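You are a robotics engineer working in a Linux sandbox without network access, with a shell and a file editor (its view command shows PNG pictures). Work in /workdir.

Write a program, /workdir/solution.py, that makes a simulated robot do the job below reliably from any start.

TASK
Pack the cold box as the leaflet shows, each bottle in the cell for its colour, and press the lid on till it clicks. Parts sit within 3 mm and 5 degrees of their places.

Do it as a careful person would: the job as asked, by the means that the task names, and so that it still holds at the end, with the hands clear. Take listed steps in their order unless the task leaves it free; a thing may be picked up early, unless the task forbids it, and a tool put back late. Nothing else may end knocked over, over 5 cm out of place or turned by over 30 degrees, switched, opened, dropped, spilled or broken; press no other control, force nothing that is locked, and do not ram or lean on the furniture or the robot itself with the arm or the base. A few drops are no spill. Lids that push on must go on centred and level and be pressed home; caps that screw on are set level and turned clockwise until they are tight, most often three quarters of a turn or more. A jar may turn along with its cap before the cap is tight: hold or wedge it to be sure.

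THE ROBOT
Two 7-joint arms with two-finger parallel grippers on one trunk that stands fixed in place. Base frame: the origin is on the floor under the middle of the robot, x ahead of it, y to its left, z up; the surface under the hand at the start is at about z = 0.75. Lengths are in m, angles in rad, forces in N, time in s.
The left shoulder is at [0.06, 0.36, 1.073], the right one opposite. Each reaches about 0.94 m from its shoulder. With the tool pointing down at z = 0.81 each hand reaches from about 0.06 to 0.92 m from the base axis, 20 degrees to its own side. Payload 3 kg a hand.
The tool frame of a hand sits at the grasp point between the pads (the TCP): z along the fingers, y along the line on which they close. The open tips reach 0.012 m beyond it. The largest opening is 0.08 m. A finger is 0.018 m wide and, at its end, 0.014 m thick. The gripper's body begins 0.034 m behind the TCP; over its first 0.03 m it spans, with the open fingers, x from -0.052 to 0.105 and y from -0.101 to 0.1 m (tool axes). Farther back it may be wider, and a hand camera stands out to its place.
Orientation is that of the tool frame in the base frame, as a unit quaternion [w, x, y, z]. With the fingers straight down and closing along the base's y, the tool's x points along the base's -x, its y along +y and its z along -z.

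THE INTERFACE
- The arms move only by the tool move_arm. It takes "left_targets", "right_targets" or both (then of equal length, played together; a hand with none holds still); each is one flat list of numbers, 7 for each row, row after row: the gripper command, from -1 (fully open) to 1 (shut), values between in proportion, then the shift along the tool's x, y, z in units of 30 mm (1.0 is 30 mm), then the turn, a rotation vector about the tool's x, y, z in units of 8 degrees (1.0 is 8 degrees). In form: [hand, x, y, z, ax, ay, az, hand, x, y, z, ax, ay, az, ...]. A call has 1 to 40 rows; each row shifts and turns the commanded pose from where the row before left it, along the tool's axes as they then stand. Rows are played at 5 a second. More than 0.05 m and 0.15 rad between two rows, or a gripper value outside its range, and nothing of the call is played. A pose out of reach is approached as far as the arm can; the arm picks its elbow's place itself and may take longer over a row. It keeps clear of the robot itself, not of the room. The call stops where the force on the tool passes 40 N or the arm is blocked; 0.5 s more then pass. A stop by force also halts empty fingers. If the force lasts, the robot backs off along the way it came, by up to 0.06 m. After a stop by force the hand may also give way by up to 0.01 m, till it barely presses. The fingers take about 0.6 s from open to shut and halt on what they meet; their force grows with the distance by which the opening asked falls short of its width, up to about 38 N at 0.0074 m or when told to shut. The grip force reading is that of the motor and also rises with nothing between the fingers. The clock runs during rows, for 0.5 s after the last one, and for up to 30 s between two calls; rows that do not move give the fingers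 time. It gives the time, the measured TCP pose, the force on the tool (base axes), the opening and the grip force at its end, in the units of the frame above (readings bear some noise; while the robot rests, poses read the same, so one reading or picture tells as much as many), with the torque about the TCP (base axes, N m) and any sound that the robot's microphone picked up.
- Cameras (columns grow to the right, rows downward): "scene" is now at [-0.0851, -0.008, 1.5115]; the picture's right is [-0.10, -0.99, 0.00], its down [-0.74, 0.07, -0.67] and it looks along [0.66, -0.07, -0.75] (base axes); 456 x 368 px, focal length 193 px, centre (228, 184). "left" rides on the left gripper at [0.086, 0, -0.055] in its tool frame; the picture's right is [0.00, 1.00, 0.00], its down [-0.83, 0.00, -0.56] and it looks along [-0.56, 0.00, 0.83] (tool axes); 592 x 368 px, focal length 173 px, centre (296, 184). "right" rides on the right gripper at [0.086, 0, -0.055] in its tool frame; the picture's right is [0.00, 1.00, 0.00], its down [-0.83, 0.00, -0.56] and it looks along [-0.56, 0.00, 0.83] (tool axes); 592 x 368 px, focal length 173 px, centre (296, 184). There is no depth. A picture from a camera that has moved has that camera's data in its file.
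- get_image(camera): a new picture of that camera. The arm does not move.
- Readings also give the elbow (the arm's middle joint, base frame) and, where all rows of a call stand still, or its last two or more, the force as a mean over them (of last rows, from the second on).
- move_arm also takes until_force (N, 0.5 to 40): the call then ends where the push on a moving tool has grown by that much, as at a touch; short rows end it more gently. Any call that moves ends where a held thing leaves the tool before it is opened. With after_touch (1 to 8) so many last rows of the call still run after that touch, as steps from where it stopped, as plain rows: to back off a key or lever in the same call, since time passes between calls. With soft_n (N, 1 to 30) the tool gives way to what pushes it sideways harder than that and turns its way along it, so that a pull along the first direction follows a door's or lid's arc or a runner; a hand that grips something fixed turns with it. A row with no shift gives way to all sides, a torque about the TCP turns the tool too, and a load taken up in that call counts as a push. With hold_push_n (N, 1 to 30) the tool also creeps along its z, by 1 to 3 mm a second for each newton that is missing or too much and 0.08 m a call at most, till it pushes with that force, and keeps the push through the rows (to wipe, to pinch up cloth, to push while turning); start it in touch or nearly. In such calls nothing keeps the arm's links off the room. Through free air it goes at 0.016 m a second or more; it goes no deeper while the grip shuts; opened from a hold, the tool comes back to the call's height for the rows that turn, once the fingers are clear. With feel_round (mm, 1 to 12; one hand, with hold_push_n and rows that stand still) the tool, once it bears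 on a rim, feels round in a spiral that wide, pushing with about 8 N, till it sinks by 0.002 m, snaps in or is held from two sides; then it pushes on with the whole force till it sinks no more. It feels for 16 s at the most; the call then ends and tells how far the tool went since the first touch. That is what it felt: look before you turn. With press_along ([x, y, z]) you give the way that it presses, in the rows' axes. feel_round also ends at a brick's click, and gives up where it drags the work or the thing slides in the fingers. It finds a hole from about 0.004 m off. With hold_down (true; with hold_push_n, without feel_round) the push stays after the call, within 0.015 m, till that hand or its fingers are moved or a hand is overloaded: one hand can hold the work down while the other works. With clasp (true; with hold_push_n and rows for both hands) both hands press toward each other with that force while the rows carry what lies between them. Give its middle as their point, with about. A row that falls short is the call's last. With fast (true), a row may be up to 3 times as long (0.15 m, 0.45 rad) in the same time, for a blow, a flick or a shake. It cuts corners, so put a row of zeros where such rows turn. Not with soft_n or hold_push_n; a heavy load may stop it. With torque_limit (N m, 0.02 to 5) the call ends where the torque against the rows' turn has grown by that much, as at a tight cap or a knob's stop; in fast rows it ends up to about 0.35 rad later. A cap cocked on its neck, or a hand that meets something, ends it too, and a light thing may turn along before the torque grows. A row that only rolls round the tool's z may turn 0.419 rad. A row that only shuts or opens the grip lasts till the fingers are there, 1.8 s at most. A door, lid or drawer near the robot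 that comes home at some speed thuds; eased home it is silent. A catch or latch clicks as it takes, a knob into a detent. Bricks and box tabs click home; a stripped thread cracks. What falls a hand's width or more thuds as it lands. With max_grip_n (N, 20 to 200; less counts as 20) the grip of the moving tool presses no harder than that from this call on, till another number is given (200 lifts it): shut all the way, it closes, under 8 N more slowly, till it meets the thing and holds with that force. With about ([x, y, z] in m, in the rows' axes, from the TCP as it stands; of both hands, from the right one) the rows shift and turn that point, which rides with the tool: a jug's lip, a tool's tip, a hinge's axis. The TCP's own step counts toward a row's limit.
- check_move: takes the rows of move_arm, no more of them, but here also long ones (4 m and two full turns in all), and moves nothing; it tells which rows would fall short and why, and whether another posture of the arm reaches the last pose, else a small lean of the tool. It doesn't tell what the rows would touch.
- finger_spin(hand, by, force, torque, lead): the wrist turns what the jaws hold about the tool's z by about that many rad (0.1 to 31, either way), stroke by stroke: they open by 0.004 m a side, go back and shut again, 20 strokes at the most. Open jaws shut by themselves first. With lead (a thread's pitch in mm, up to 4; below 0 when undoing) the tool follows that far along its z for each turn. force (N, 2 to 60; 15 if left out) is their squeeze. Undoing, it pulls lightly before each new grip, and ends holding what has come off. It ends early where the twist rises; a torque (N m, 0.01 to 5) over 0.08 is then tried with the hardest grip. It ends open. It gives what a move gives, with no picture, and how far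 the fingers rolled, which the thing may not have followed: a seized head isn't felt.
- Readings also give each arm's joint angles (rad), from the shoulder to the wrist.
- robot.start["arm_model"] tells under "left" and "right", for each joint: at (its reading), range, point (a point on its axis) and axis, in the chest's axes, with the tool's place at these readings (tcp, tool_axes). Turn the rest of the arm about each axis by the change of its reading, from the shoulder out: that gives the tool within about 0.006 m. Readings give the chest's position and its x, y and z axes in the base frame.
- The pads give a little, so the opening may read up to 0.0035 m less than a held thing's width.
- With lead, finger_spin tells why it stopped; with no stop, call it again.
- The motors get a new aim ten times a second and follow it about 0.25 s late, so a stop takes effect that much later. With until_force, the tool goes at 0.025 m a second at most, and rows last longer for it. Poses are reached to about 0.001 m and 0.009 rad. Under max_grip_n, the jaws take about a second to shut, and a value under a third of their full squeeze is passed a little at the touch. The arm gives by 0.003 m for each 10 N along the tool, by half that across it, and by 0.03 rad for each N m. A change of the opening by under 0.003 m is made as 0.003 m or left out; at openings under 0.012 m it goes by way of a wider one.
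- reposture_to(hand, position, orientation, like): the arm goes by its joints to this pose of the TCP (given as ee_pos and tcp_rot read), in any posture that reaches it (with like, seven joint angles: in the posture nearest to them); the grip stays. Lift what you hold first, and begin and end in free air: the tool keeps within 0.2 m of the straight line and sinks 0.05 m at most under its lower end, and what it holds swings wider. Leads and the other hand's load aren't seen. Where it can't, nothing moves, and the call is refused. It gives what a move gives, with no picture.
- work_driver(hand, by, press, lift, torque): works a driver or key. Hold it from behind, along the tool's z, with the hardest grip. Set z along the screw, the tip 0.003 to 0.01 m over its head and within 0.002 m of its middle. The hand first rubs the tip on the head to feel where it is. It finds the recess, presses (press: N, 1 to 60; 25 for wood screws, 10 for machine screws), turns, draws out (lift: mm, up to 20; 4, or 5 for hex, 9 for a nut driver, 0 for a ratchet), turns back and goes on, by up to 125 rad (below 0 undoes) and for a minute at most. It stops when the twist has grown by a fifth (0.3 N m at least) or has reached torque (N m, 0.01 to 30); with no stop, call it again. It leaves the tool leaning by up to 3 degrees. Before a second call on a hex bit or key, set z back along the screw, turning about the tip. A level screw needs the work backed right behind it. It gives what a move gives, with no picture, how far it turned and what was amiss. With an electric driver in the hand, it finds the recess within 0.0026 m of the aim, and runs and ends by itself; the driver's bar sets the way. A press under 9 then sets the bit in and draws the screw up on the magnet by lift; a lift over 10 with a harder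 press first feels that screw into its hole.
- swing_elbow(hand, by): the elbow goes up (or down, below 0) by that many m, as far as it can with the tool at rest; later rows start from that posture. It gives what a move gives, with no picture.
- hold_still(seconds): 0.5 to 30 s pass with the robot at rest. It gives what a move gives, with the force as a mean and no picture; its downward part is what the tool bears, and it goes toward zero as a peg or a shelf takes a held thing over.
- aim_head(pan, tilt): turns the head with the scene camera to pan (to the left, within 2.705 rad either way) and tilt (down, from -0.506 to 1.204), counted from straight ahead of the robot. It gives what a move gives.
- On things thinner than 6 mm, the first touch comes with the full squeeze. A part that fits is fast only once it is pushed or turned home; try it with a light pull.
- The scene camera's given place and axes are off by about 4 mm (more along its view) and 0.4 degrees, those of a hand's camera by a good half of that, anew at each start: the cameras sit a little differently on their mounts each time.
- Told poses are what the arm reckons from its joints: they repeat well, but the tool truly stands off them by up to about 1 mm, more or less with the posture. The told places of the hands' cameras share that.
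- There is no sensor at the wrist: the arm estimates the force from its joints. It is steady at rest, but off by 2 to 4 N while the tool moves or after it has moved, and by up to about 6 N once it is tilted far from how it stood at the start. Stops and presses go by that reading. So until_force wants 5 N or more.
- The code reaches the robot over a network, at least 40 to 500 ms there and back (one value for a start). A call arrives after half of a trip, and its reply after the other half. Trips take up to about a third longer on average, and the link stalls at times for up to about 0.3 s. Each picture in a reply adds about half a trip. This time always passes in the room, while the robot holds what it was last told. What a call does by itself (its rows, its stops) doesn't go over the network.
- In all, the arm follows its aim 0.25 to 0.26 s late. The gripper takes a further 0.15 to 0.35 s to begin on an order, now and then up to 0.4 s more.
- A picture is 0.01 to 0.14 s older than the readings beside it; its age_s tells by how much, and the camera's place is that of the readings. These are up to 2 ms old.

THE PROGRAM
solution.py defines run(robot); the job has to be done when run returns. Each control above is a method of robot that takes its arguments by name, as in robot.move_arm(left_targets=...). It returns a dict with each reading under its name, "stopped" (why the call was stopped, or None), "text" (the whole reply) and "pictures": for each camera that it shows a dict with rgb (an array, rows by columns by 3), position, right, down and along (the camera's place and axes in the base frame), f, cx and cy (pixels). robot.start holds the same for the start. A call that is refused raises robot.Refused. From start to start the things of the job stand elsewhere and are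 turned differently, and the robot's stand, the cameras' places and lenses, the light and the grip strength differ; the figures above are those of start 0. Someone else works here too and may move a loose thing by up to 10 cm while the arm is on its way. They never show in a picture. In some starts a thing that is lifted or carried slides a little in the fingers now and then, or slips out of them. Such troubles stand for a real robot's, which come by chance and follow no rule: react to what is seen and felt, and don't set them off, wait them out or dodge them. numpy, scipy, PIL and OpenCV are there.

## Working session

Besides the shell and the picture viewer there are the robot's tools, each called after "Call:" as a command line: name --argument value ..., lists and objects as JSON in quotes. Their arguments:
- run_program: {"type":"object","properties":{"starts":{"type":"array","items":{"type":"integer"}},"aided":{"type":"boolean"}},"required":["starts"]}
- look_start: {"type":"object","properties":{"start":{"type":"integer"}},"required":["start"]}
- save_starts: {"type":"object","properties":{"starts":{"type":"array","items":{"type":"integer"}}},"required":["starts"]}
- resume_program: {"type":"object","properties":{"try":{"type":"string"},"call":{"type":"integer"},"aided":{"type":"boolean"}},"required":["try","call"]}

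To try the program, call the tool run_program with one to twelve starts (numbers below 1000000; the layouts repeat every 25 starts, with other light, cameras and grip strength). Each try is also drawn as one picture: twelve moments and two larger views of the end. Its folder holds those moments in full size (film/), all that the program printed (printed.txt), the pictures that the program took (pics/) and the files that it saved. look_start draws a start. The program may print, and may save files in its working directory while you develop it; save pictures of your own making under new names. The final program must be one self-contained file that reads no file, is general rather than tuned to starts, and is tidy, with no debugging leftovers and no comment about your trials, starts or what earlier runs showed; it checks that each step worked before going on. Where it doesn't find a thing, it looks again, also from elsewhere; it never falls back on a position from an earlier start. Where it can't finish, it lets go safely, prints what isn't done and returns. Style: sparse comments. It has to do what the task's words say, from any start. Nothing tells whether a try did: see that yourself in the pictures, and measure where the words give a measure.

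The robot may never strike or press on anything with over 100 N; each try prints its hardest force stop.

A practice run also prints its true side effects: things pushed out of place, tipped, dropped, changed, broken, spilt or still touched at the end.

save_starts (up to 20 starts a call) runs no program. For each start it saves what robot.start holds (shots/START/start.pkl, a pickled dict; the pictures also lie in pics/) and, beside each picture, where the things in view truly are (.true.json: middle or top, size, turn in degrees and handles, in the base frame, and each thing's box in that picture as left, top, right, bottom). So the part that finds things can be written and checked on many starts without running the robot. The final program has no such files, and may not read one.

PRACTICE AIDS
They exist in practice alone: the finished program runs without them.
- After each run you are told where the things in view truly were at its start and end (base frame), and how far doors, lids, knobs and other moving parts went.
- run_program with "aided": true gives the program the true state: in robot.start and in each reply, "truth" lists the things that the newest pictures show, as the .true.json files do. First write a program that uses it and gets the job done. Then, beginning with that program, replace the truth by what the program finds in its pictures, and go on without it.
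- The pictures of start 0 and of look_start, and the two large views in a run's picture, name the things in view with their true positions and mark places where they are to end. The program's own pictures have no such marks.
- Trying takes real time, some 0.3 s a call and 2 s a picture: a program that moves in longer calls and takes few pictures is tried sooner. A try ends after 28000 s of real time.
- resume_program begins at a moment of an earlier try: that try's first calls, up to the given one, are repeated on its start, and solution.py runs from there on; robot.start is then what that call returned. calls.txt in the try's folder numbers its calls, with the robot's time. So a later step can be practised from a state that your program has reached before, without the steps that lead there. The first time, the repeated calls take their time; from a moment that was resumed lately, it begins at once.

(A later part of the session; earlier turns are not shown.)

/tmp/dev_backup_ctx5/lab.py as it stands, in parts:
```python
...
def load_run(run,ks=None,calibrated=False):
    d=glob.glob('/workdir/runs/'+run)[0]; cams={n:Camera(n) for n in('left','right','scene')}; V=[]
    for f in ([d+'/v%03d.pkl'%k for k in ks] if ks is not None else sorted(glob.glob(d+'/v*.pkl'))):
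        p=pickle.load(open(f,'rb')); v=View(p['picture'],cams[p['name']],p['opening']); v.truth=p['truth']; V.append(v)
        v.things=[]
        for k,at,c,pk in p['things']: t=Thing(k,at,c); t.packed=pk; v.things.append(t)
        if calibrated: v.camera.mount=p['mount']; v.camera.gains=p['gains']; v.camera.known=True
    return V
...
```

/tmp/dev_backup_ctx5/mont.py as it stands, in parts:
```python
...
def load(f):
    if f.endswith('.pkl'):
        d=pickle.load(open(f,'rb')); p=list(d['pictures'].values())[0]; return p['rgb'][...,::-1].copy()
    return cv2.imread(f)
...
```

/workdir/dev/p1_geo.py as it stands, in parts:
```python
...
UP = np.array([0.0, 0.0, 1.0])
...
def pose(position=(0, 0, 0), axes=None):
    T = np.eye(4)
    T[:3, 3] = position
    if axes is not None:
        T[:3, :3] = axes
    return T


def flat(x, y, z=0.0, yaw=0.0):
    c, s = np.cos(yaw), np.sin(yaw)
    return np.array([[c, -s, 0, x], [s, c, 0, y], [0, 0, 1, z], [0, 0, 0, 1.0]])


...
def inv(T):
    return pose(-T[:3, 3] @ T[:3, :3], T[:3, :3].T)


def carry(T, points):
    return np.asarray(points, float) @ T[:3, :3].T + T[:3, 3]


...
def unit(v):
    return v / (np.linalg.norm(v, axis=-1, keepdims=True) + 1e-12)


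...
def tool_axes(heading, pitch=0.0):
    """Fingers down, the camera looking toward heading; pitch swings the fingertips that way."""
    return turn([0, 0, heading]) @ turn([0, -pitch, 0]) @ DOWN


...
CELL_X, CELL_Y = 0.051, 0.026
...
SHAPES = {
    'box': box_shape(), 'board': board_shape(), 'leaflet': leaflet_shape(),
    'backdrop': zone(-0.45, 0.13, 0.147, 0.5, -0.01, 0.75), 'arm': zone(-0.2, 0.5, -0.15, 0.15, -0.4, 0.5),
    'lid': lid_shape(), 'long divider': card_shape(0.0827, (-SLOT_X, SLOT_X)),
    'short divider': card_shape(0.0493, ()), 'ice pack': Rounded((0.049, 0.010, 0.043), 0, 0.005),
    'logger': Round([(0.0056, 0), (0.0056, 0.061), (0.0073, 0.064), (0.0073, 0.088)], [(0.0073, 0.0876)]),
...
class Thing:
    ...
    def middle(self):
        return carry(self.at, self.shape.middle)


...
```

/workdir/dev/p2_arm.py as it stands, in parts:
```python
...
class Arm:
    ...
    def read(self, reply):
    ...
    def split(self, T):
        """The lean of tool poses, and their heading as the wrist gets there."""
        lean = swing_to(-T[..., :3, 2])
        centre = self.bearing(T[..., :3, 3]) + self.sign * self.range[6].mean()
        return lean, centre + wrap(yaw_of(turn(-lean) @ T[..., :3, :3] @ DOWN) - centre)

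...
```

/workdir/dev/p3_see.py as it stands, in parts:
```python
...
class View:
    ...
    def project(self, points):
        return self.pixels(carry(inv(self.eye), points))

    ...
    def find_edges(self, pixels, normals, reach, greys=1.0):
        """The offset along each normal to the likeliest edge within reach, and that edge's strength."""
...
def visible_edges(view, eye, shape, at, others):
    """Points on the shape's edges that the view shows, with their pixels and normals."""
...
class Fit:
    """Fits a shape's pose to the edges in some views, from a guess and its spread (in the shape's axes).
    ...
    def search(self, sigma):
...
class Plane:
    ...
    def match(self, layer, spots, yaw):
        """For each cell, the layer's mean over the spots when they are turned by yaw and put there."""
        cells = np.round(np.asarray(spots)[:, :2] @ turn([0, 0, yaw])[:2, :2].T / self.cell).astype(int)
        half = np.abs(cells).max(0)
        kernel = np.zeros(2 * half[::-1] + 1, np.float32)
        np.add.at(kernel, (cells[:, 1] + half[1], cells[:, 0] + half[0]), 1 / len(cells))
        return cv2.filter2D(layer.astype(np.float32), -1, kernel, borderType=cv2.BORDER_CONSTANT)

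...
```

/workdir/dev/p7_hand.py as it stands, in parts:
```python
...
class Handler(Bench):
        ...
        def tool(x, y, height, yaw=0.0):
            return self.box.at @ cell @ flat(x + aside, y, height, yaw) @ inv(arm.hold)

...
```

```bash
cd /workdir; python - <<'E'
import json
d=json.load(open('shots/3/pics/000_scene.true.json'))
print({k:(v if k!='things' else len(v)) for k,v in d.items()})
for t in d['things']: print(t)
E
ls runs/061_start135 | grep -v pkl | head -20; cd dev; python t51.py '025_*' '033_*' '036_*' | tail -14
```

```text
{'time_s': 0.0, 'things': 16}
{'name': 'long divider', 'centre': [0.672, 0.148, 0.787], 'size': [0.166, 0.003, 0.056], 'yaw': -135.0, 'tilt': 0, 'foot_top_z': [0.759, 0.815], 'box': [175, 163, 196, 182]}
{'name': 'short divider', 'centre': [0.679, 0.233, 0.787], 'size': [0.099, 0.003, 0.056], 'yaw': -135.0, 'tilt': 0, 'foot_top_z': [0.759, 0.815], 'box': [164, 166, 177, 180]}
{'name': 'short divider', 'centre': [0.587, 0.141, 0.787], 'size': [0.099, 0.003, 0.056], 'yaw': -135.0, 'tilt': 0, 'foot_top_z': [0.759, 0.815], 'box': [179, 176, 193, 191]}
{'name': 'ice pack', 'centre': [0.469, -0.023, 0.802], 'size': [0.02, 0.098, 0.086], 'yaw': -135.0, 'tilt': 0, 'foot_top_z': [0.759, 0.845], 'box': [209, 184, 224, 207]}
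{'name': 'ice pack', 'centre': [0.412, -0.08, 0.802], 'size': [0.02, 0.098, 0.086], 'yaw': -135.0, 'tilt': 0, 'foot_top_z': [0.759, 0.845], 'box': [222, 192, 237, 215]}
{'name': 'pink yoghurt bottle', 'centre': [0.638, -0.248, 0.795], 'size': [0.043, 0.043, 0.092], 'yaw': -43.0, 'tilt': 46, 'foot_top_z': [0.747, 0.843], 'box': [246, 162, 259, 178]}
{'name': 'yellow yoghurt bottle', 'centre': [0.408, -0.178, 0.805], 'size': [0.043, 0.043, 0.092], 'yaw': -59.0, 'tilt': 0, 'foot_top_z': [0.759, 0.851], 'box': [244, 194, 254, 210]}
{'name': 'green yoghurt bottle', 'centre': [0.571, -0.076, 0.805], 'size': [0.043, 0.043, 0.092], 'yaw': -135.0, 'tilt': 0, 'foot_top_z': [0.759, 0.851], 'box': [221, 172, 229, 188]}
{'name': 'yellow yoghurt bottle', 'centre': [0.636, -0.142, 0.805], 'size': [0.043, 0.043, 0.092], 'yaw': -9.0, 'tilt': 0, 'foot_top_z': [0.759, 0.851], 'box': [231, 163, 239, 178]}
{'name': 'green yoghurt bottle', 'centre': [0.432, -0.332, 0.796], 'size': [0.043, 0.043, 0.092], 'yaw': 59.0, 'tilt': 0, 'foot_top_z': [0.75, 0.842], 'box': [272, 188, 283, 204]}
{'name': 'pink yoghurt bottle', 'centre': [0.348, -0.116, 0.805], 'size': [0.043, 0.043, 0.092], 'yaw': -117.0, 'tilt': 0, 'foot_top_z': [0.759, 0.851], 'box': [234, 205, 244, 222]}
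{'name': 'temperature logger', 'centre': [0.54, 0.033, 0.803], 'size': [0.015, 0.015, 0.088], 'yaw': -135.0, 'tilt': 0, 'foot_top_z': [0.759, 0.847]}
{'name': 'cold box lid', 'centre': [0.937, 0.337, 0.795], 'size': [0.268, 0.133, 0.072], 'yaw': 32.0, 'tilt': 0, 'foot_top_z': [0.759, 0.831], 'box': [152, 144, 178, 165]}
{'name': 'cold box leaflet', 'centre': [0.659, -0.373, 0.883], 'size': [0.42, 0.193, 0.265], 'yaw': -135.0, 'tilt': 0, 'foot_top_z': [0.75, 1.015], 'box': [236, 130, 326, 197]}
{'name': 'packing board', 'centre': [0.695, 0.083, 0.767], 'size': [0.78, 0.296, 0.034], 'yaw': -135.0, 'tilt': 0, 'foot_top_z': [0.75, 0.784], 'box': [139, 139, 265, 225]}
{'name': 'cold box', 'centre': [0.739, 0.039, 0.801], 'size': [0.268, 0.133, 0.084], 'yaw': -135.0, 'tilt': 0, 'foot_top_z': [0.759, 0.843], 'box': [179, 144, 227, 182]}
calls.txt
film
film.png
joints.txt
log.txt
off.txt
pics
printed.txt
solution.py
036_start60  1.0, 1.0|  1.0,-1.0| -2.0, 2.0| -1.0,-1.0| -4.0, 3.0|  0.0,-1.0| [0.646, 0.149, 0.801] -90.0
036_start61  0.1, 0.9|  0.7, 0.2| -0.8, 1.6|  0.1, 2.0| -0.7, 1.3|  0.6, 2.7| [0.774, 0.003, 0.801] -135.0
036_start62  0.1, 0.9| -0.7, 0.2| -0.1, 0.9|  0.8, 1.3| -1.4, 0.5| -0.1, 2.0| [0.739, 0.108, 0.801] -135.0
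bottle 162 mean [-0.73  1.18] sd [1.04 1.23] r pct [1.7 2.9 5.6 6.7] tilt max 0.0
ice pack 62 mean [0.08 0.15] sd [0.54 0.77] r pct [0.7 1.5 2.1 2.1] tilt max 180.0
short 64 mean [ 0.2  -0.03] sd [0.66 0.64] r pct [0.7 1.5 1.8 2. ] tilt max 1.0
long 34 mean [0.19 0.05] sd [0.99 0.47] r pct [0.  1.  3.9 4.2] tilt max 16.0
logger 30 mean [-0.07  0.04] sd [0.49 0.63] r pct [0.8 1.2 1.5 1.6] tilt max 3.0
0 [-0.34  0.83] [0.8  1.15]
1 [-0.95  0.89] [1.19 1.15]
2 [-1.19  1.64] [1.2  0.98]
3 [-0.2   0.45] [0.82 1.55]
4 [-1.    1.51] [0.9  0.79]
5 [-0.73  1.86] [0.82 0.94]
```

```bash
cd /workdir/dev; cat > t52.py <<'E'
import glob,re,sys,numpy as np
np.set_printoptions(suppress=True,linewidth=200,precision=2)
rows=[]
vec=lambda s:[np.array(x.split(),float) for x in re.findall(r'\[([-\d. ]+)\]',s)]
for d in sorted(sum([glob.glob('/workdir/runs/'+g) for g in sys.argv[1:]],[])):
    L=open(d+'/log.txt').read().split('\n'); cur=None
    for i,l in enumerate(L):
        if 'PLAN' in l: cur=dict(d=d[-11:],line=l,n=0) if 'bottle' in l else None
        if cur is None: continue
        if ' gauge ' in l: cur['g']=vec(l)[0]
        if '   true' in l and 'gauge' in L[i-1]: cur['top']=vec(l)[0]; cur['berr']=vec(l)[1]; cur['tilt']=float(re.search(r'tilt (\S+)',l)[1])
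        if ' down ' in l: cur['down']=vec(l)[0]; cur['F']=vec(l)[1]; cur['n']+=1
        if '   true' in l and 'check' in L[i-1] and 'top' in cur and 'down' in cur:
            cur['end']=vec(l)[0]; cur['chk']=vec(L[i-1])[0]; rows.append(cur); cur=None
R=[r for r in rows if r['top'][2]>60]
print(len(rows),len(R))
for k in('g','top','down','end','chk'):
    a=np.array([r[k] for r in R]); print(k,'median',np.median(a,0),'mean',a.mean(0),'sd',a.std(0))
a=np.array([r['end'][:2]-r['top'][:2] for r in R]); print('end-top',a.mean(0),a.std(0))
for r in R:
    if np.hypot(*r['end'][:2])>2.6:
        m=re.search(r'(left|right) .* lean (\S+) .* drop (\S+)',r['line']); print(r['d'],m[1][0],m[2],m[3],r['n'],'g',r['g'][[0,1,2,4]],'top',r['top'][:2],r['tilt'],'dn',r['down'],'F',r['F'],'end',r['end'][:2],'chk',r['chk'][:2],'be',r['berr'][:2])
from collections import Counter
print(Counter(re.search(r'lean (\S+)',r['line'])[1] for r in R))
E
python t52.py '025_*' '033_*' '036_*'
```

```text
Traceback (most recent call last):
  File "/workdir/dev/t52.py", line 12, in <module>
    if ' down ' in l: cur['down']=vec(l)[0]; cur['F']=vec(l)[1]; cur['n']+=1
                                  ~~~~~~^^^
IndexError: list index out of range
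```

```bash
cd /workdir/dev; sed -i "s/if ' down ' in l:/if ' down [' in l:/" t52.py; python t52.py '025_*' '033_*' '036_*'
```

```text
160 160
g median [ 0.7   0.1   0.4   1.   19.35  0.  ] mean [ 0.58  0.11  0.44  1.07 17.38 -0.01] sd [ 0.8   0.3   0.96  4.13 12.81  0.06]
top median [ 0.  -0.4 72. ] mean [ 0.09 -0.33 71.59] sd [1.1  0.7  0.99]
down median [ 0.2 -0.2  0.4] mean [ 0.25 -0.19  0.48] sd [0.57 0.54 0.74]
end median [ 1.4 -0.6  0. ] mean [ 1.4  -0.48  0.  ] sd [1.06 0.77 0.  ]
chk median [ 0.5 -0.3  1.2 -3.1 -1.4  0. ] mean [ 0.46 -0.3   1.14 -2.58  1.31 -0.  ] sd [ 0.38  0.55  0.94  7.98 17.09  0.07]
end-top [ 1.31 -0.15] [0.87 0.77]
025_start26 l 0 0 1 g [-0.2 -0.   0.8 18.8] top [ 1.4 -1.4] 1.0 dn [ 0.2 -0.7  0.8] F [-0.7 -0.6  0.4] end [ 1.4 -2.8] chk [ 0.6 -0.4] be [-0.1  0. ]
025_start30 l 0 0 1 g [ 0.2  0.2  0.  20.1] top [ 1.7 -1.6] 2.0 dn [ 0.1 -1.   0.4] F [ 0.5 -1.1  1.3] end [ 2.7 -1.6] chk [ 0.1 -1.1] be [-0.4  0.1]
025_start30 l 0 0 1 g [ 1.2  0.  -0.8 24.2] top [ 0.7 -1.3] 2.0 dn [ 0.6  0.3 -0.5] F [ 1.2 -1.5  3.4] end [ 2.6 -0.8] chk [ 0.4 -0.6] be [-0.2  0.7]
025_start30 l 0 0 1 g [-0.3 -0.2 -3.2 17.7] top [ 1.4 -0.4] 2.0 dn [-0.1  0.7  0.4] F [-0.6 -1.   1.9] end [ 3.4 -0.4] chk [ 0.7 -0. ] be [-0.6  0.5]
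025_start30 l 0 0 1 g [ 0.4  0.1  0.  23.1] top [ 1.4 -0.3] 2.0 dn [ 0.2 -0.8 -0.2] F [ 0.7 -0.9  4.5] end [ 2.4 -1.3] chk [ 0.4 -0.6] be [-0.3  0.3]
025_start32 r 12 0 1 g [-0.8 -0.  -1.7 13.6] top [ 1.6 -0.7] 0.0 dn [ 1.1 -0.5  1.6] F [ 1.6 -1.6  2.4] end [ 2.6 -0.7] chk [ 1.  -0.9] be [0.5 0.1]
025_start32 r 0 0 1 g [ 0.9  0.2  1.2 25.4] top [0.7 0. ] 2.0 dn [ 0.8 -0.3  0.8] F [ 0.5 -1.   1.4] end [ 2.5 -1. ] chk [ 0.8 -0.3] be [0.1 0.7]
025_start32 r 0 0 1 g [ 0.4 -0.   1.6 22.7] top [0.8 0. ] 1.0 dn [ 0.2 -0.5  0.9] F [ 1.  -1.3  1. ] end [ 2.  -1.8] chk [-0.4 -1. ] be [0.2 0.8]
025_start32 r -12 0 1 g [-1.3  0.2 -3.4 58.7] top [1.7 0.4] 1.0 dn [-0.1 -0.5  3.8] F [ 0.5 -1.5  1. ] end [ 3.6 -0.9] chk [ 0.2 -0.5] be [-0.5  0.6]
025_start35 r 0 0 1 g [ 0.9  0.4  1.2 34. ] top [0. 0.] 2.0 dn [ 0.7 -0.3  1. ] F [-0.5 -0.4  0. ] end [2.8 0. ] chk [ 0.2 -0.3] be [-0.  -0.9]
025_start38 l 12 0 1 g [ 0.  -1.4  0.3  1.3] top [2.6 0.3] 1.0 dn [ 1.4 -0.5  0.1] F [-0.1  0.6  3.7] end [ 3.1 -0.6] chk [ 0.9 -0.7] be [0.8 0.5]
025_start38 r 0 0 1 g [ 1.4 -0.   0.9 27.1] top [ 0.8 -2.3] 1.0 dn [ 0.6 -0.4  1.9] F [ 0.2 -1.4  1.3] end [ 2.8 -2.2] chk [ 0.8 -0.1] be [1.4 0.6]
025_start39 r 0 0 1 g [-0.1  0.9  1.6 33.8] top [-0.3 -0.2] 1.0 dn [ 0.5 -0.9  0.8] F [1.1 1.2 4.5] end [ 2.5 -1. ] chk [ 0.1 -1. ] be [0.1 0.3]
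025_start39 r 0 0 1 g [ 0.2  0.3  1.5 25.9] top [ 0.7 -0.1] 2.0 dn [-0.1  0.3  1.2] F [1.2 1.3 2.7] end [ 2.7 -0.1] chk [ 0.5 -0.4] be [ 0.1 -0.1]
033_start25 l 0 0 1 g [ 1.   0.1  0.5 15.1] top [-0.4  0.4] 1.0 dn [ 1.2 -0.3  0.1] F [0.6 0.8 4.4] end [2.6 0.4] chk [ 0.9 -0. ] be [-0.7 -0.2]
033_start25 r 0 0 1 g [-0.6  0.3  1.5 14.3] top [0.8 0. ] 1.0 dn [ 0.7 -0.6  0.9] F [-0.8 -0.2  3.7] end [ 2.5 -1. ] chk [ 0.2 -1.4] be [-0.8  0.1]
033_start28 l 0 0 1 g [ 0.6  0.1 -0.2 19.5] top [ 1.6 -0.6] 1.0 dn [0.4 0.1 0. ] F [ 0.1 -0.3  2.8] end [ 2.6 -0.6] chk [ 0.8 -0.3] be [-0.7  0.8]
033_start28 l 0 0 1 g [ 0.9  0.5 -0.2 14.7] top [ 0.4 -0.3] 2.0 dn [ 0.3 -1.5 -0.4] F [0.5 1.6 2.8] end [ 3.4 -1.3] chk [ 0.5 -1.3] be [-1.2  0.9]
033_start29 l -12 0 1 g [-0.6  0.1  0.4  3.6] top [ 1.4 -1.4] 1.0 dn [ 0.5 -0.8  0.9] F [ 3.3 -0.2  1.5] end [ 2.8 -1.4] chk [ 0.2 -0.7] be [-0.   0.6]
033_start32 r 12 0 1 g [-0.3  0.2  1.8  3.9] top [ 1.6 -0.7] 0.0 dn [ 1.6 -0.9  1.8] F [ 0.3 -1.8  2. ] end [ 2.6 -0.7] chk [ 1.  -0.9] be [ 0.1 -0.2]
033_start32 r 0 0 1 g [-0.   0.1  2.2 25. ] top [0.8 0. ] 1.0 dn [-0.   0.2  1.8] F [ 0.4 -1.   1. ] end [ 2.5 -1. ] chk [-0.4 -1. ] be [-0.1  0.8]
033_start33 l 0 0 1 g [ 1.   0.5  0.2 29. ] top [-0.6 -0.3] 2.0 dn [ 0.8 -1.4  0.6] F [ 0.2 -1.8 -0.1] end [ 2.4 -1.3] chk [ 0.7 -0.3] be [-0.2  0.4]
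033_start34 l 0 0 1 g [ 0.7  0.6  0.3 32.1] top [ 0.7 -1.6] 2.0 dn [ 0.7 -0.6 -0.1] F [0.3 2.3 1.3] end [ 2.7 -1.6] chk [-0.1 -1.1] be [0.6 0.2]
033_start35 r 0 0 1 g [ 0.8  0.4  1.  29.5] top [ 1.  -1.8] 2.0 dn [ 1.  -1.1  1.5] F [ 0.9 -0.2 -0.2] end [ 3.1 -1.1] chk [-0.  -1.1] be [-0.2 -0.3]
033_start36 r 0 0 1 g [-0.2  0.1  1.7 18.7] top [0.8 0. ] 1.0 dn [ 1.4 -0.1  1.5] F [ 0.3 -0.1  0.8] end [ 2.5 -1. ] chk [-0.3 -1. ] be [ 0.1 -0.6]
033_start38 r 0 0 1 g [ 0.9 -0.4  0.6 28.5] top [0.7 0.2] 1.0 dn [ 0.7 -0.1  0.6] F [-0.6 -1.7  3.1] end [ 2.4 -1.3] chk [0.7 0.2] be [1.  0.4]
033_start38 l 12 0 1 g [ 0.6  0.1  0.3 -6.8] top [ 1.9 -0.6] 4.0 dn [ 0.6 -0.8  0.7] F [-1.   1.2  4.2] end [1.2 2.5] chk [0.2 1.9] be [0.6 0.6]
033_start38 r 0 0 1 g [ 1.2 -0.6  0.7 32. ] top [ 2.4 -2.4] 1.0 dn [0.3 0.2 1.2] F [ 0.2 -0.7  1.2] end [ 2.4 -1.4] chk [0.7 0.5] be [1.4 0.8]
033_start38 r 0 0 1 g [ 1.3 -0.1  0.8 20.8] top [ 1.4 -1.3] 2.0 dn [ 0.1 -0.6  1.2] F [ 0.4 -1.   0. ] end [ 2.4 -1.3] chk [ 0.4 -0.5] be [1.2 0.8]
033_start39 r 12 0 1 g [-0.3  0.4  1.7 15.2] top [ 1.6 -0.7] 1.0 dn [ 1.3 -0.8  1.1] F [0.7 2.  4.7] end [ 2.6 -1.7] chk [ 1.8 -1.1] be [0.6 0.2]
033_start39 r 0 0 1 g [ 0.3  0.3  1.1 22.8] top [0.7 0.2] 1.0 dn [0.4 0.  1.3] F [0.5 1.  2.2] end [ 2.4 -1.3] chk [ 0.6 -0.9] be [1.1 0.2]
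033_start39 r 0 0 1 g [ 0.3  0.4  1.5 21.4] top [-0.7 -1.4] 2.0 dn [-0.1 -0.3  1.3] F [1.5 1.2 4.5] end [ 2.4 -1.2] chk [ 0.3 -1. ] be [0.8 0.3]
036_start60 r 0 0 1 g [ 0.9  0.6  0.9 33.5] top [ 0.7 -0.7] 1.0 dn [ 1.  -0.7  1.9] F [ 0.8 -0.7  0.9] end [ 3.5 -0.7] chk [-0.3 -0.7] be [-0.3 -0.3]
036_start60 r 0 0 1 g [-0.7  0.1 -1.4 42. ] top [4.2 1.4] 2.0 dn [-0.6  0.1  2.6] F [-0.9 -0.7 -0.1] end [4.9 0.7] chk [-0.   0.2] be [-0.4 -0.3]
036_start61 r 0 0 1 g [ 1.2  0.1  0.7 22.6] top [-0.6 -0.3] 2.0 dn [ 0.1 -0.4  1.1] F [-0.5  0.4 -0.2] end [ 1.4 -2.3] chk [ 0.5 -0.9] be [-0.8  0.2]
Counter({'0': 114, '12': 27, '24': 8, '36': 6, '-12': 5})
```

```bash
cd /workdir/dev; grep -h -B3 -A3 'PLAN.*bottle' /workdir/runs/061_start136/log.txt | grep -c . ; grep -A7 'PLAN.*bottle' /workdir/runs/061_start136/log.txt | cut -c1-170 | head -24; cat mv.py crop.py
```

```text
43
343.3 #166 v44 PLAN pink bottle left [0.0 0.0 86.5] lean 12 skew 90 drop 0 cost 0.481 from [275.4 -17.2 -0.8] tilt 0.391 to [-50.8 24.7 16.3]
352.8 #169 v45 refit pink bottle [82.5] 116 [0.9 0.2 0.1 -5.0 -3.3 -0.0] 47.8 49.9 1
358.0 #172 v45 shut 28.9 34.9 [-0.6 -0.0 86.6]
363.2 #175 v46 gauge 0.809 115 [1.2 0.6 -0.1 -0.7 13.6 0.1] 50.1 far 51.4 [1.6 0.6 -0.3 -0.6 15.9 0.1] 28.9
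364.1 #177 v47 gauge 0.832 115 [1.2 0.6 -0.1 -0.8 15.3 0.1] 52.5 far 53.1 [1.8 0.6 -0.3 -0.5 14.7 0.1] 28.9
370.2 #179 v47 down [-1.1 -0.2 -0.2] [0.2 0.2 2.0] False
372.9 #182 v48 check pink bottle 0.804 98 [0.4 -0.5 0.3 -6.7 -8.2 0.0] [0.7 0.4 1.0 4.3 11.2 10.0] 1
372.9 #182 v48 PLAN yellow bottle right [0.0 0.0 86.5] lean 12 skew -165 drop 0 cost 0.178 from [199.3 40.8 -0.3] tilt 0.313 to [-0.0 25.5 16.0]
382.0 #185 v49 refit yellow bottle [76.0] 120 [1.4 1.0 0.2 14.3 -12.3 -0.0] 45.3 44.8 0.996
387.2 #188 v49 shut 29.2 34.3 [-0.2 0.3 86.6]
393.9 #191 v50 gauge 0.811 117 [-0.2 0.5 1.0 3.6 2.4 -0.0] 53.9 far 55.4 [-0.3 0.5 1.1 3.5 1.9 -0.0] 29.2
394.9 #193 v51 gauge 0.756 117 [-0.0 0.5 1.0 2.3 4.4 0.0] 48.3 far 50.2 [-0.2 0.5 1.1 2.3 3.4 -0.0] 29.2
400.7 #195 v51 down [0.5 -0.3 1.9] [-0.5 0.7 1.9] True
404.0 #198 v52 check yellow bottle 0.725 85 [1.2 0.2 1.1 -7.1 -20.4 0.0] [0.8 0.4 1.1 5.8 14.8 10.0] 1
404.0 #198 v52 PLAN green bottle right [0.0 0.0 86.5] lean 0 skew 165 drop 0 cost 0.000667 from [214.6 -31.8 -0.1] tilt 0.456 to [51.7 24.6 15.7]
406.8 #200 v53 refit green bottle [81.6] 106 [-0.1 -0.5 0.0 -9.3 5.4 0.0] 45.5 46.2 1
411.9 #203 v53 shut 28.9 34.6 [-0.2 0.2 87.1]
416.3 #206 v54 gauge 0.746 103 [-1.0 0.4 1.6 1.8 14.9 0.1] 38.1 far 37.5 [-3.1 0.4 2.7 2.0 -1.0 0.1] 28.9
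417.2 #208 v55 gauge 0.631 103 [-1.2 0.5 1.5 5.5 11.6 -0.0] 26.4 far 30.9 [-2.4 0.4 2.3 5.2 7.1 -0.0] 28.9
423.5 #210 v55 down [1.6 -0.4 2.0] [-0.6 -0.2 2.1] True
426.2 #213 v56 check green bottle 0.789 106 [0.5 -0.4 4.3 16.2 -12.8 0.0] [0.8 0.4 1.4 3.0 8.9 10.0] 1
426.2 #213 v56 PLAN yellow bottle left [0.0 0.0 86.5] lean 0 skew 75 drop 0 cost 0.14 from [388.8 -189.6 -3.7] tilt 0.566 to [-50.6 -26.7 16.0]
437.1 #216 v57 refit yellow bottle [79.4] 108 [-1.3 1.0 -0.2 -5.2 1.9 -0.0] 49.2 52.1 1
440.7 #218 v57 DESC [1.8 -1.7 1.1 -1.0 0.6 2.1] [0.3 0.5 -0.2] None
import sys,pickle,cv2,numpy as np,glob
run,s,cols=sys.argv[1],float(sys.argv[2]),int(sys.argv[3])
d=glob.glob('/workdir/runs/'+run)[0]
fs=[d+'/v%03d.pkl'%int(k) for k in sys.argv[4:]] or sorted(glob.glob(d+'/v*.pkl'))
ims=[]
for f in fs:
    i=np.ascontiguousarray(pickle.load(open(f,'rb'))['picture']['rgb'][::-1,::-1,::-1]); i=cv2.resize(i,None,fx=s,fy=s,interpolation=cv2.INTER_CUBIC if s>1 else cv2.INTER_AREA)
    cv2.putText(i,f[-7:-4],(3,14),0,.5,(0,0,255),1); ims.append(i)
while len(ims)%cols: ims.append(ims[0]*0)
cv2.imwrite('/workdir/v/a.png',np.vstack([np.hstack(ims[i:i+cols]) for i in range(0,len(ims),cols)]))
"""crop.py RUN x0 x1 y0 y1 scale cols ks : crops of the flipped hand pictures"""
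import sys,pickle,cv2,numpy as np,glob
run=sys.argv[1]; x0,x1,y0,y1=map(int,sys.argv[2:6]); s=float(sys.argv[6]); cols=int(sys.argv[7])
d=glob.glob('/workdir/runs/'+run)[0]; ims=[]
for k in sys.argv[8:]:
    i=np.ascontiguousarray(pickle.load(open(d+'/v%03d.pkl'%int(k),'rb'))['picture']['rgb'][::-1,::-1,::-1][y0:y1,x0:x1]); i=cv2.resize(i,None,fx=s,fy=s,interpolation=cv2.INTER_CUBIC)
    cv2.putText(i,k,(3,14),0,.5,(0,0,255),1); ims.append(i)
while len(ims)%cols: ims.append(ims[0]*0)
cv2.imwrite('/workdir/v/a.png',np.vstack([np.hstack(ims[i:i+cols]) for i in range(0,len(ims),cols)]))
```

```bash
cd /workdir/dev; cat > t53.py <<'E'
from lab import *
ims=[]
for run,k in (('061_start136',47),('061_start136',55),('061_start136',48),('061_start136',56)):
    v=load_run(run,[k],True)[0]
    B=[t for t in v.things if t.kind=='bottle']; t=min(B,key=lambda t:np.linalg.norm(t.middle()-v.tool[:3,3]))
    f=Fit(t.shape,t.at,(.001,.001,.001,.01,.01,0),[v],[o for o in v.things if o is not t],jitter=0); t.at=f.at
    c=v.project(t.middle()[None])[0]; s=7
    im=cv2.resize(np.clip(v.rgb[...,::-1],0,255).astype(np.uint8),None,fx=s,fy=s,interpolation=cv2.INTER_CUBIC); raw=im.copy()
    _,px,_=visible_edges(v,v.eye,t.shape,t.at,[])
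    for a in px: cv2.circle(im,(int(a[0]*s),int(a[1]*s)),2,(255,0,0),-1)
    x0,y0=int(c[0]*s)-250,int(c[1]*s)-250
    ims.append(np.vstack([i[y0:y0+560,x0:x0+500][::-1,::-1] for i in(raw,im)]))
cv2.imwrite('/workdir/v/a.png',np.hstack(ims))
E
python t53.py
```

```text
(no output)
```

View /workdir/v/a.png

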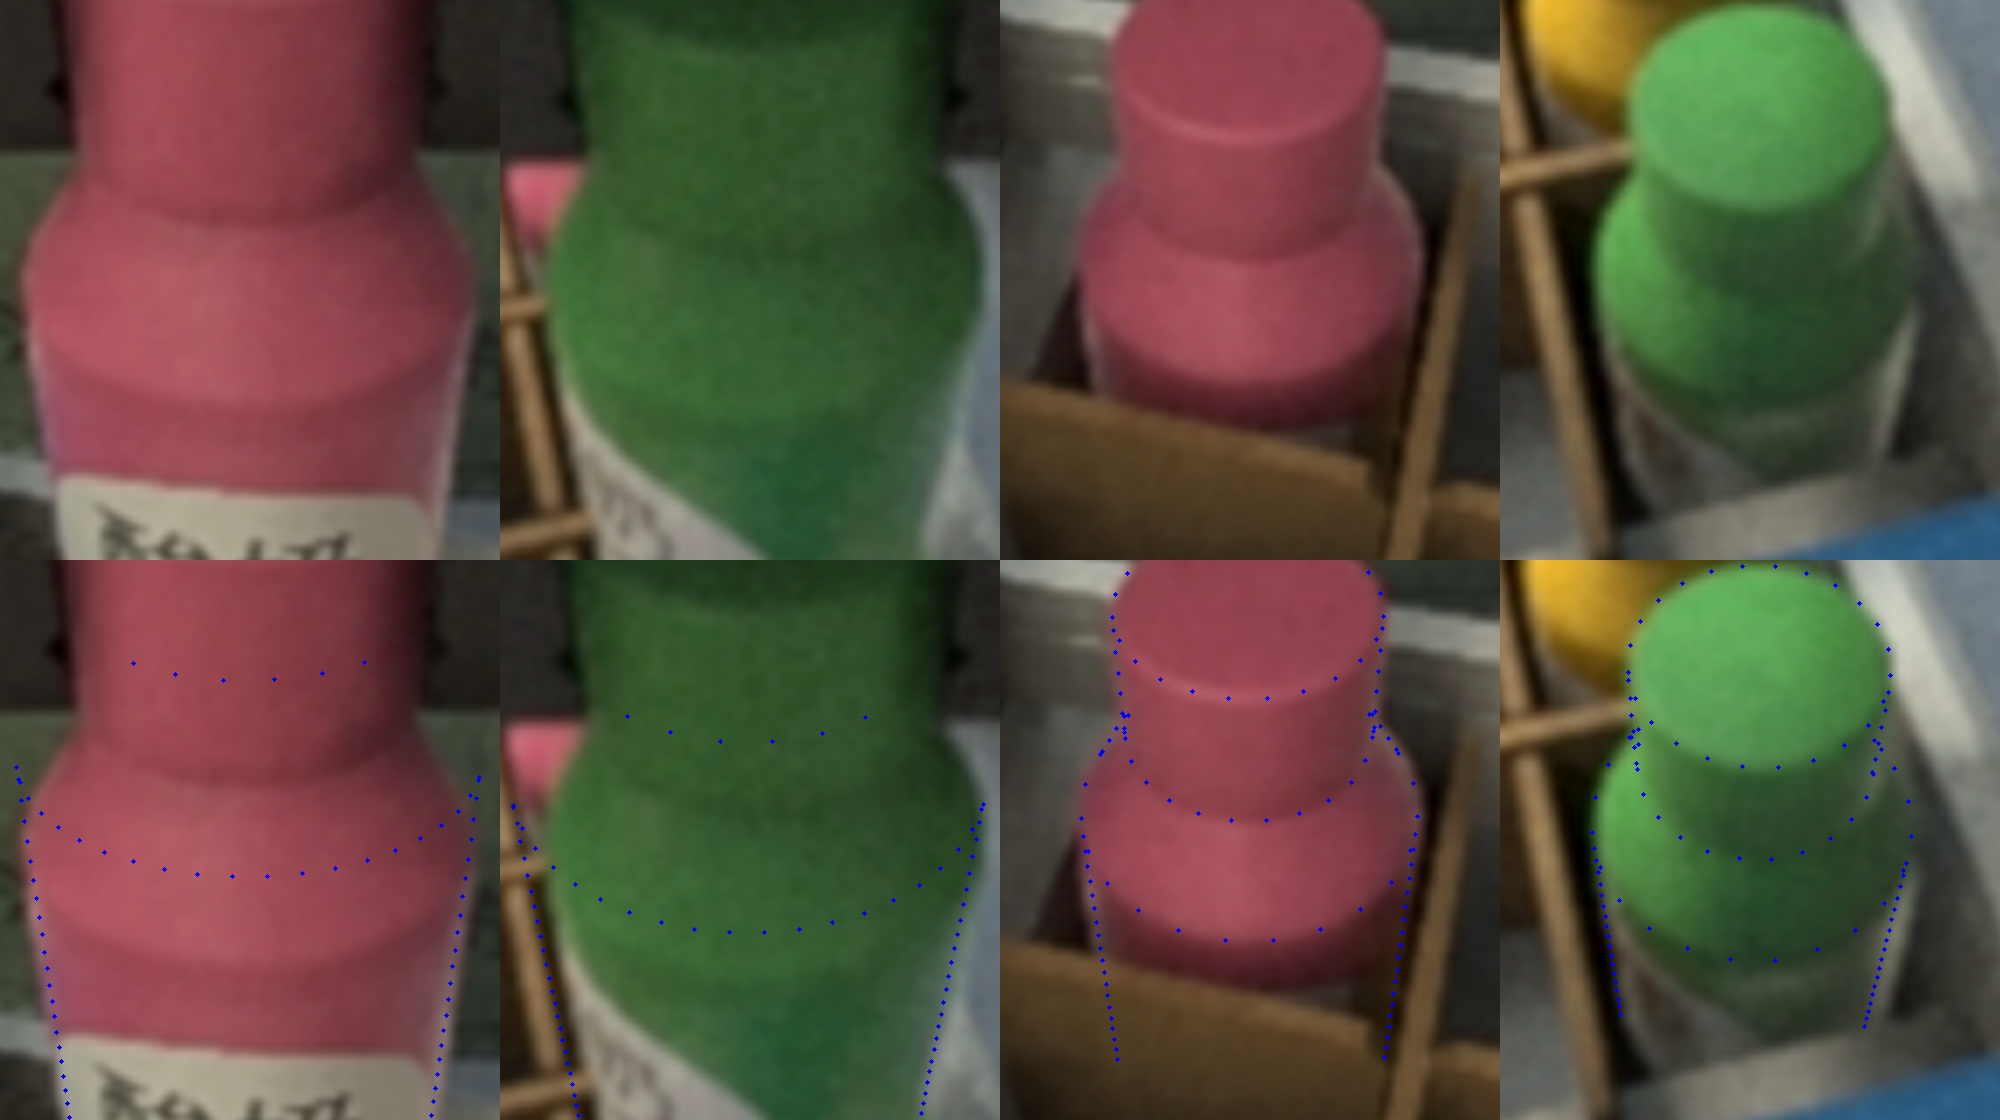

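```bash
cd /workdir/dev; cat > bd.py <<'E'
"""data set of bottle placements: views at refit, gauge (two), check, with the a-priori hold"""
from lab import *
vec=lambda s:[np.array(x.split(),float) for x in re.findall(r'\[([-\d. ]+)\]',s)]
def placements(*globs):
    out=[]
    for d in sorted(sum([glob.glob('/workdir/runs/'+g) for g in globs],[])):
        L=open(d+'/log.txt').read().split('\n'); cur=None
        for i,l in enumerate(L):
            m=re.match(r'\s*\S+ #\d+ v(\d+) ',l)
            if not m: continue
            k=int(m[1])
            if 'PLAN' in l or 'STAGE' in l or 'TROUBLE' in l:
                cur=None
                if 'bottle' in l and 'PLAN' in l:
                    m=re.search(r'PLAN (\w+) bottle (\w+) .* lean (\S+) .* drop (\S+) .* tilt (\S+)',l)
                    cur=dict(run=d.split('/')[-1],colour=m[1],side=m[2],lean=float(m[3]),drop=float(m[4]),tilt=float(m[5]),to=vec(l)[-1],gauges=[],g=[],trues=[],downs=[])
            if cur is None: continue
            if ' refit ' in l: cur['refit']=k
            if ' shut ' in l: cur['local']=vec(l)[0]/1e3
            if ' gauge ' in l: cur['gauges'].append(k); cur['g'].append(vec(l)[0])
            if ' down [' in l: cur['downs'].append(vec(l))
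            if '   true' in l: cur['trues'].append(vec(l)[0])
            if ' check ' in l:
                cur['check']=k
                if '   true' in L[i+1]: cur['end']=vec(L[i+1])[0]
                if 'local' in cur: cur['hold']=inv(pose(cur['local']*(1,0,1),tool_axes(0,np.radians(cur['lean'])))); out.append(cur)
                cur=None
    return out
def held(v,hold):
    t=min([t for t in v.things if t.kind=='bottle' and not t.packed],key=lambda t:0)
    return t
E
cat > t54.py <<'E'
from bd import *
P=[p for p in placements('051_*','054_*','056_*','061_*') if p['tilt']<2 and p['lean']==0 and len(p['gauges'])==2]
print(len(P)); S=SHAPES['bottle']; R={}
for p in P:
    v=load_run(p['run'],p['gauges'][:1],True)[0]; at=v.tool@p['hold']
    pts,px,n=visible_edges(v,v.eye,S,at,[])
    off,st=v.find_edges(px,n,3,S.greys)
    for q,a,nn,o,s in zip(pts,px,n,off,st):
        r=np.hypot(*q[:2]); crease=[z for rr,z in S.creases if abs(q[2]-z)<1e-6]
        if crease: key=('crease %.0f'%(crease[0]*1e3),int(abs(q[1])/r*2.99)); d=UP
        else: key=('side %2d'%(q[2]*100),int(np.sign(q[1]))); d=unit(q*(1,1,0))
        g=(v.project(carry(at,[q+1e-3*d]))[0]-a)@nn
        R.setdefault(key,[]).append((o/g,s,abs(g)))
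for k in sorted(R):
    a=np.array(R[k]); w=a[a[:,1]>2.5]
    if len(w)>20: print(k,len(a),len(w),'mm',np.percentile(w[:,0],[25,50,75]).round(2),'strength',np.median(a[:,1]).round(1),'px/mm',a[:,2].mean().round(2))
E
python t54.py
```

```text
176
('crease 0', 0) 700 700 mm [-2.32 -1.51 -0.54] strength 39.9 px/mm 0.48
('crease 0', 1) 670 668 mm [-3.97 -2.71 -1.33] strength 44.1 px/mm 0.41
('crease 60', 0) 1056 1012 mm [0.1  0.68 1.33] strength 6.3 px/mm 1.0
('crease 60', 1) 1056 1010 mm [-0.16  0.54  1.25] strength 5.9 px/mm 0.85
('crease 60', 2) 2421 2359 mm [-3.86 -0.87  1.18] strength 34.1 px/mm 0.35
('crease 73', 0) 352 321 mm [-0.15  0.2   0.73] strength 5.7 px/mm 1.3
('crease 73', 1) 702 599 mm [-0.28  0.16  0.72] strength 5.4 px/mm 1.16
('crease 73', 2) 389 297 mm [-0.29  0.56  2.07] strength 3.9 px/mm 0.69
('crease 92', 0) 704 674 mm [0.19 0.56 0.95] strength 17.5 px/mm 1.83
('crease 92', 1) 1183 1132 mm [0.17 0.54 1.05] strength 18.9 px/mm 1.74
('crease 92', 2) 87 87 mm [0.02 0.39 0.94] strength 21.0 px/mm 1.52
('side  0', -1) 528 528 mm [0.   0.37 0.77] strength 31.1 px/mm 1.1
('side  0', 1) 528 528 mm [0.31 0.69 1.18] strength 58.6 px/mm 1.1
('side  1', -1) 735 735 mm [-0.01  0.44  0.83] strength 31.1 px/mm 1.15
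('side  1', 1) 735 735 mm [0.51 0.85 1.23] strength 64.4 px/mm 1.16
('side  2', -1) 796 796 mm [-0.25  0.29  0.7 ] strength 28.6 px/mm 1.22
('side  2', 1) 796 796 mm [0.48 0.85 1.23] strength 61.7 px/mm 1.22
('side  3', -1) 788 785 mm [-0.31  0.25  0.67] strength 28.2 px/mm 1.3
('side  3', 1) 788 788 mm [0.46 0.82 1.14] strength 58.2 px/mm 1.3
('side  4', -1) 796 796 mm [-0.07  0.36  0.71] strength 29.9 px/mm 1.39
('side  4', 1) 796 796 mm [0.42 0.75 1.08] strength 50.9 px/mm 1.39
('side  5', -1) 735 735 mm [0.03 0.31 0.61] strength 33.8 px/mm 1.48
('side  5', 1) 735 735 mm [0.29 0.56 0.84] strength 54.1 px/mm 1.49
('side  6', 1) 38 38 mm [-0.2   0.17  0.58] strength 24.4 px/mm 1.35
('side  7', 1) 53 53 mm [0.36 0.58 0.96] strength 23.3 px/mm 1.56
```

```bash
cd /workdir/dev; cat > t55.py <<'E'
"""history of true offsets of packed bottles: changes after release"""
from lab import *
C=np.array([(c*CELL_X,r*CELL_Y) for r in(1,-1) for c in(-1,0,1)])
for d in sorted(sum([glob.glob('/workdir/runs/'+g) for g in sys.argv[1:]],[])):
    H={}; B=None
    for f in sorted(glob.glob(d+'/v*.pkl')):
        T=pickle.load(open(f,'rb'))['truth'] or []
        T=T['things'] if isinstance(T,dict) else T
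        b=[t for t in T if t['name']=='cold box']
        if b: B=flat(*b[0]['centre'][:2],.759,np.radians(b[0]['yaw']))
        if B is None: continue
        for t in T:
            if 'bottle' in t['name'] and t['foot_top_z'][0]<.779:
                p=carry(inv(B),t['centre'])[:2]; j=np.argmin(np.linalg.norm(C-p,axis=1)); e=(p-C[j])*1e3
                if np.linalg.norm(e)<12:
                    h=H.setdefault(j,[])
                    if not h or np.linalg.norm(h[-1][1]-e)>.1: h.append((int(f[-7:-4]),e,tuple(t['centre'][:2])))
    for j,h in H.items():
        if max(np.linalg.norm(np.array(a[2])-h[0][2]) for a in h)>.0015 or np.linalg.norm(h[-1][1])>3.8: print(d[-11:],j,' '.join('v%d %s'%(a[0],a[1].round(1)) for a in h))
E
python t55.py '025_*' '033_*' '036_*'
```

```text
033_start27 0 v56 [ 0.8 -1.3] v104 [-0.6 -1.3] v105 [ 0.1 -0.5]
033_start32 4 v64 [-0.7 -0.2] v73 [-1.4  0.5] v75 [-0.7  1.3]
033_start32 5 v68 [-0.8  1.3] v75 [-0.1  2. ]
033_start33 3 v106 [0.8 1.3] v120 [0.1 0.5] v121 [0.8 1.3]
033_start33 4 v110 [-0.7  1.3] v121 [-0.  2.]
033_start33 5 v114 [-0.8  2.7] v120 [-1.5  3.4] v121 [-0.8  2.7]
033_start34 2 v67 [-0.8  3. ] v102 [-2.2  3. ] v103 [-1.5  3.7]
033_start36 0 v57 [ 0.8 -1.3] v87 [ 0.1 -0.5] v88 [ 0.8 -1.3]
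033_start36 2 v66 [-2.2  1.6] v87 [-2.9  2.3] v88 [-2.2  1.6]
033_start36 3 v70 [0.1 0.5] v87 [-1.3  0.5] v88 [0.1 0.5]
033_start38 1 v52 [-1.4  2.3] v56 [-2.1  1.6] v61 [-1.4  2.3] v71 [-2.1  1.6] v82 [-1.4  0.9]
033_start38 3 v61 [-2.7  0.5] v82 [-2.7 -0.9]
036_start51 2 v79 [-2.  1.] v81 [-6.  3.]
036_start57 1 v67 [-4.2 -3.4] v81 [-4.9 -4.1] v91 [-5.7 -3.4] v92 [-4.9 -4.1] v96 [-4.2 -3.4] v101 [-4.9 -2.7] v127 [-5.7 -3.4]
036_start60 4 v121 [-4.  3.] v189 [-4.  4.] v198 [-4.  3.]
036_start60 5 v123 [-3. -1.] v191 [ 0. -0.] v198 [ 0. -1.]
```

```bash
cd /workdir/runs; grep -E ' v(7[6-9]|8[01]) ' 036_start51/log.txt | cut -c1-190; echo; grep -E ' v6[3-7] ' 036_start57/log.txt | cut -c1-190; echo;  grep -E ' v(11[7-9]|12[01]) ' 036_start60/log.txt | cut -c1-190
```

```text
582.4 #266 v76 refit green bottle [80.1] 110 [0.2 0.3 -0.1 -4.8 -2.5 -0.0] 50 52.4 1
588.4 #269 v76 shut 29.2 19.9 [0.4 -0.2 86.4]
594.0 #272 v77 gauge 0.795 99 [0.7 0.2 0.3 -3.0 23.3 -0.0] 42.5 far 41.7 [1.1 0.1 0.0 -2.7 25.5 -0.1] 29.2
595.6 #274 v78 gauge 0.817 99 [1.2 0.3 0.1 -5.0 29.7 -0.0] 42.6 far 43 [1.7 0.3 -0.2 -5.1 33.5 -0.1] 29.2
595.6 #274 v78    true [0.0 0.0 72.0] tilt 1 span 1 boxerr [-0.1 0.1 0.3 1.0 -1.4 -0.9]
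602.2 #276 v78 down [0.1 0.3 -0.4] [-2.5 0.5 2.3] False
605.5 #279 v79 check green bottle 0.715 94 [0.1 -0.1 1.3 -5.1 14.1 -0.0] [0.8 0.3 1.3 4.4 12.6 10.0] 1
605.5 #279 v79    true [2.1 0.7 -0.0] tilt 0 span -0 boxerr [-1.1 0.1 0.3 1.0 -1.4 -0.9]
605.5 #279 v79 PLAN yellow bottle left [0.0 0.0 86.5] lean 0 skew 75 drop 0 cost 0.00116 from [274.8 24.0 -0.5] tilt 0.29 to [-50.6 -26.5 16.1]
609.8 #281 v80 refit yellow bottle [81.3] 110 [-0.5 0.3 -0.1 -10.0 2.6 0.0] 55 55.8 1
616.5 #284 v80 shut 29.2 19.3 [-0.1 0.2 86.0]
624.4 #287 v80 STOP row 8 made-up: the held thing left the tool
624.4 #287 v80 TROUBLE the left hand did not get through (made-up: the held thing left the tool)

502.0 #226 v63 gauge 0.706 117 [-0.6 -0.4 1.3 -7.5 7.1 -0.0] 41.1 far 42.4 [-1.2 -0.4 1.5 -7.1 3.9 0.0] 29.3
503.5 #228 v64 gauge 0.703 118 [-0.5 -0.3 1.2 -9.4 7.7 0.0] 40.4 far 40.8 [-1.0 -0.4 1.3 -9.3 5.4 0.0] 29.3
503.5 #228 v64    true [-0.4 0.3 70.0] tilt 1 span 1 boxerr [-0.1 -1.2 -0.8 1.0 2.9 2.1]
510.1 #230 v64 down [1.0 0.2 1.2] [-0.6 1.6 4.0] False
513.8 #233 v65 check pink bottle 0.639 105 [0.7 0.3 0.4 -13.0 10.6 -0.1] [0.7 0.3 1.0 5.0 16.5 9.9] 1
513.8 #233 v65    true [1.6 1.3 0.0] tilt 0 span -0 boxerr [-0.1 -1.2 -0.8 1.0 2.9 2.1]
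513.8 #233 v65 PLAN yellow bottle right [0.0 0.0 86.5] lean 0 skew 165 drop 0 cost 0.000485 from [95.6 -120.0 -0.0] tilt 0.545 to [-0.4 25.1 15.2]
517.4 #235 v66 refit yellow bottle [70.4] 108 [0.7 0.2 0.1 3.9 -9.8 -0.0] 39.8 40.8 1
523.5 #238 v66 shut 29.3 29.5 [0.2 0.1 86.5]
530.9 #241 v66 STOP row 10 made-up: the held thing left the tool
530.9 #241 v66 TROUBLE the right hand did not get through (made-up: the held thing left the tool)

798.1 #412 v117    steady 2.75 0.344 -25 93.6
798.1 #412 v117 bottle green 0.861 0.727 [480.6 58.1 36.1] 0.884
798.1 #412 v117 bottle pink 0.849 0.81 [359.4 16.9 45.5] 0.52
798.1 #412 v117 PLAN green bottle right [0.0 0.0 86.5] lean 0 skew 90 drop 0 cost 0.000286 from [481.3 58.3 -9.9] tilt 0.884 to [0.5 -26.5 15.6]
802.5 #414 v118 refit green bottle [83.2] 108 [-0.5 -0.5 -0.2 -1.9 -10.5 -0.0] 44.8 44.9 1
808.4 #417 v118 shut 29.2 30.7 [0.1 0.4 86.1]
814.5 #420 v119 gauge 0.656 106 [-0.8 0.1 -1.3 2.6 41.6 0.1] 31 far 34.5 [1.2 0.1 -2.6 2.5 46.0 0.0] 29
815.5 #422 v120 gauge 0.68 106 [-0.7 0.1 -1.4 1.0 42.0 0.1] 34.3 far 36.3 [0.0 0.1 -1.9 0.9 44.9 0.1] 29
815.5 #422 v120    true [4.2 1.4 70.0] tilt 2 span 3 boxerr [-0.4 -0.3 -0.0 0.2 -0.7 -2.8]
821.4 #424 v120 down [-0.6 0.1 2.6] [-0.9 -0.7 -0.1] True
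824.3 #427 v121 check green bottle 0.59 82 [-0.0 0.2 4.4 -7.0 9.0 -0.0] [0.9 0.4 1.4 6.4 16.9 10.0] 1
824.3 #427 v121    true [4.9 0.7 -0.0] tilt 0 span -0 boxerr [-0.4 -0.3 -0.0 0.2 -0.7 -2.8]
824.3 #427 v121 PLAN pink bottle right [0.0 0.0 86.5] lean 0 skew 105 drop 0 cost 0.000299 from [359.7 17.1 -0.5] tilt 0.52 to [51.6 -26.1 16.1]
```

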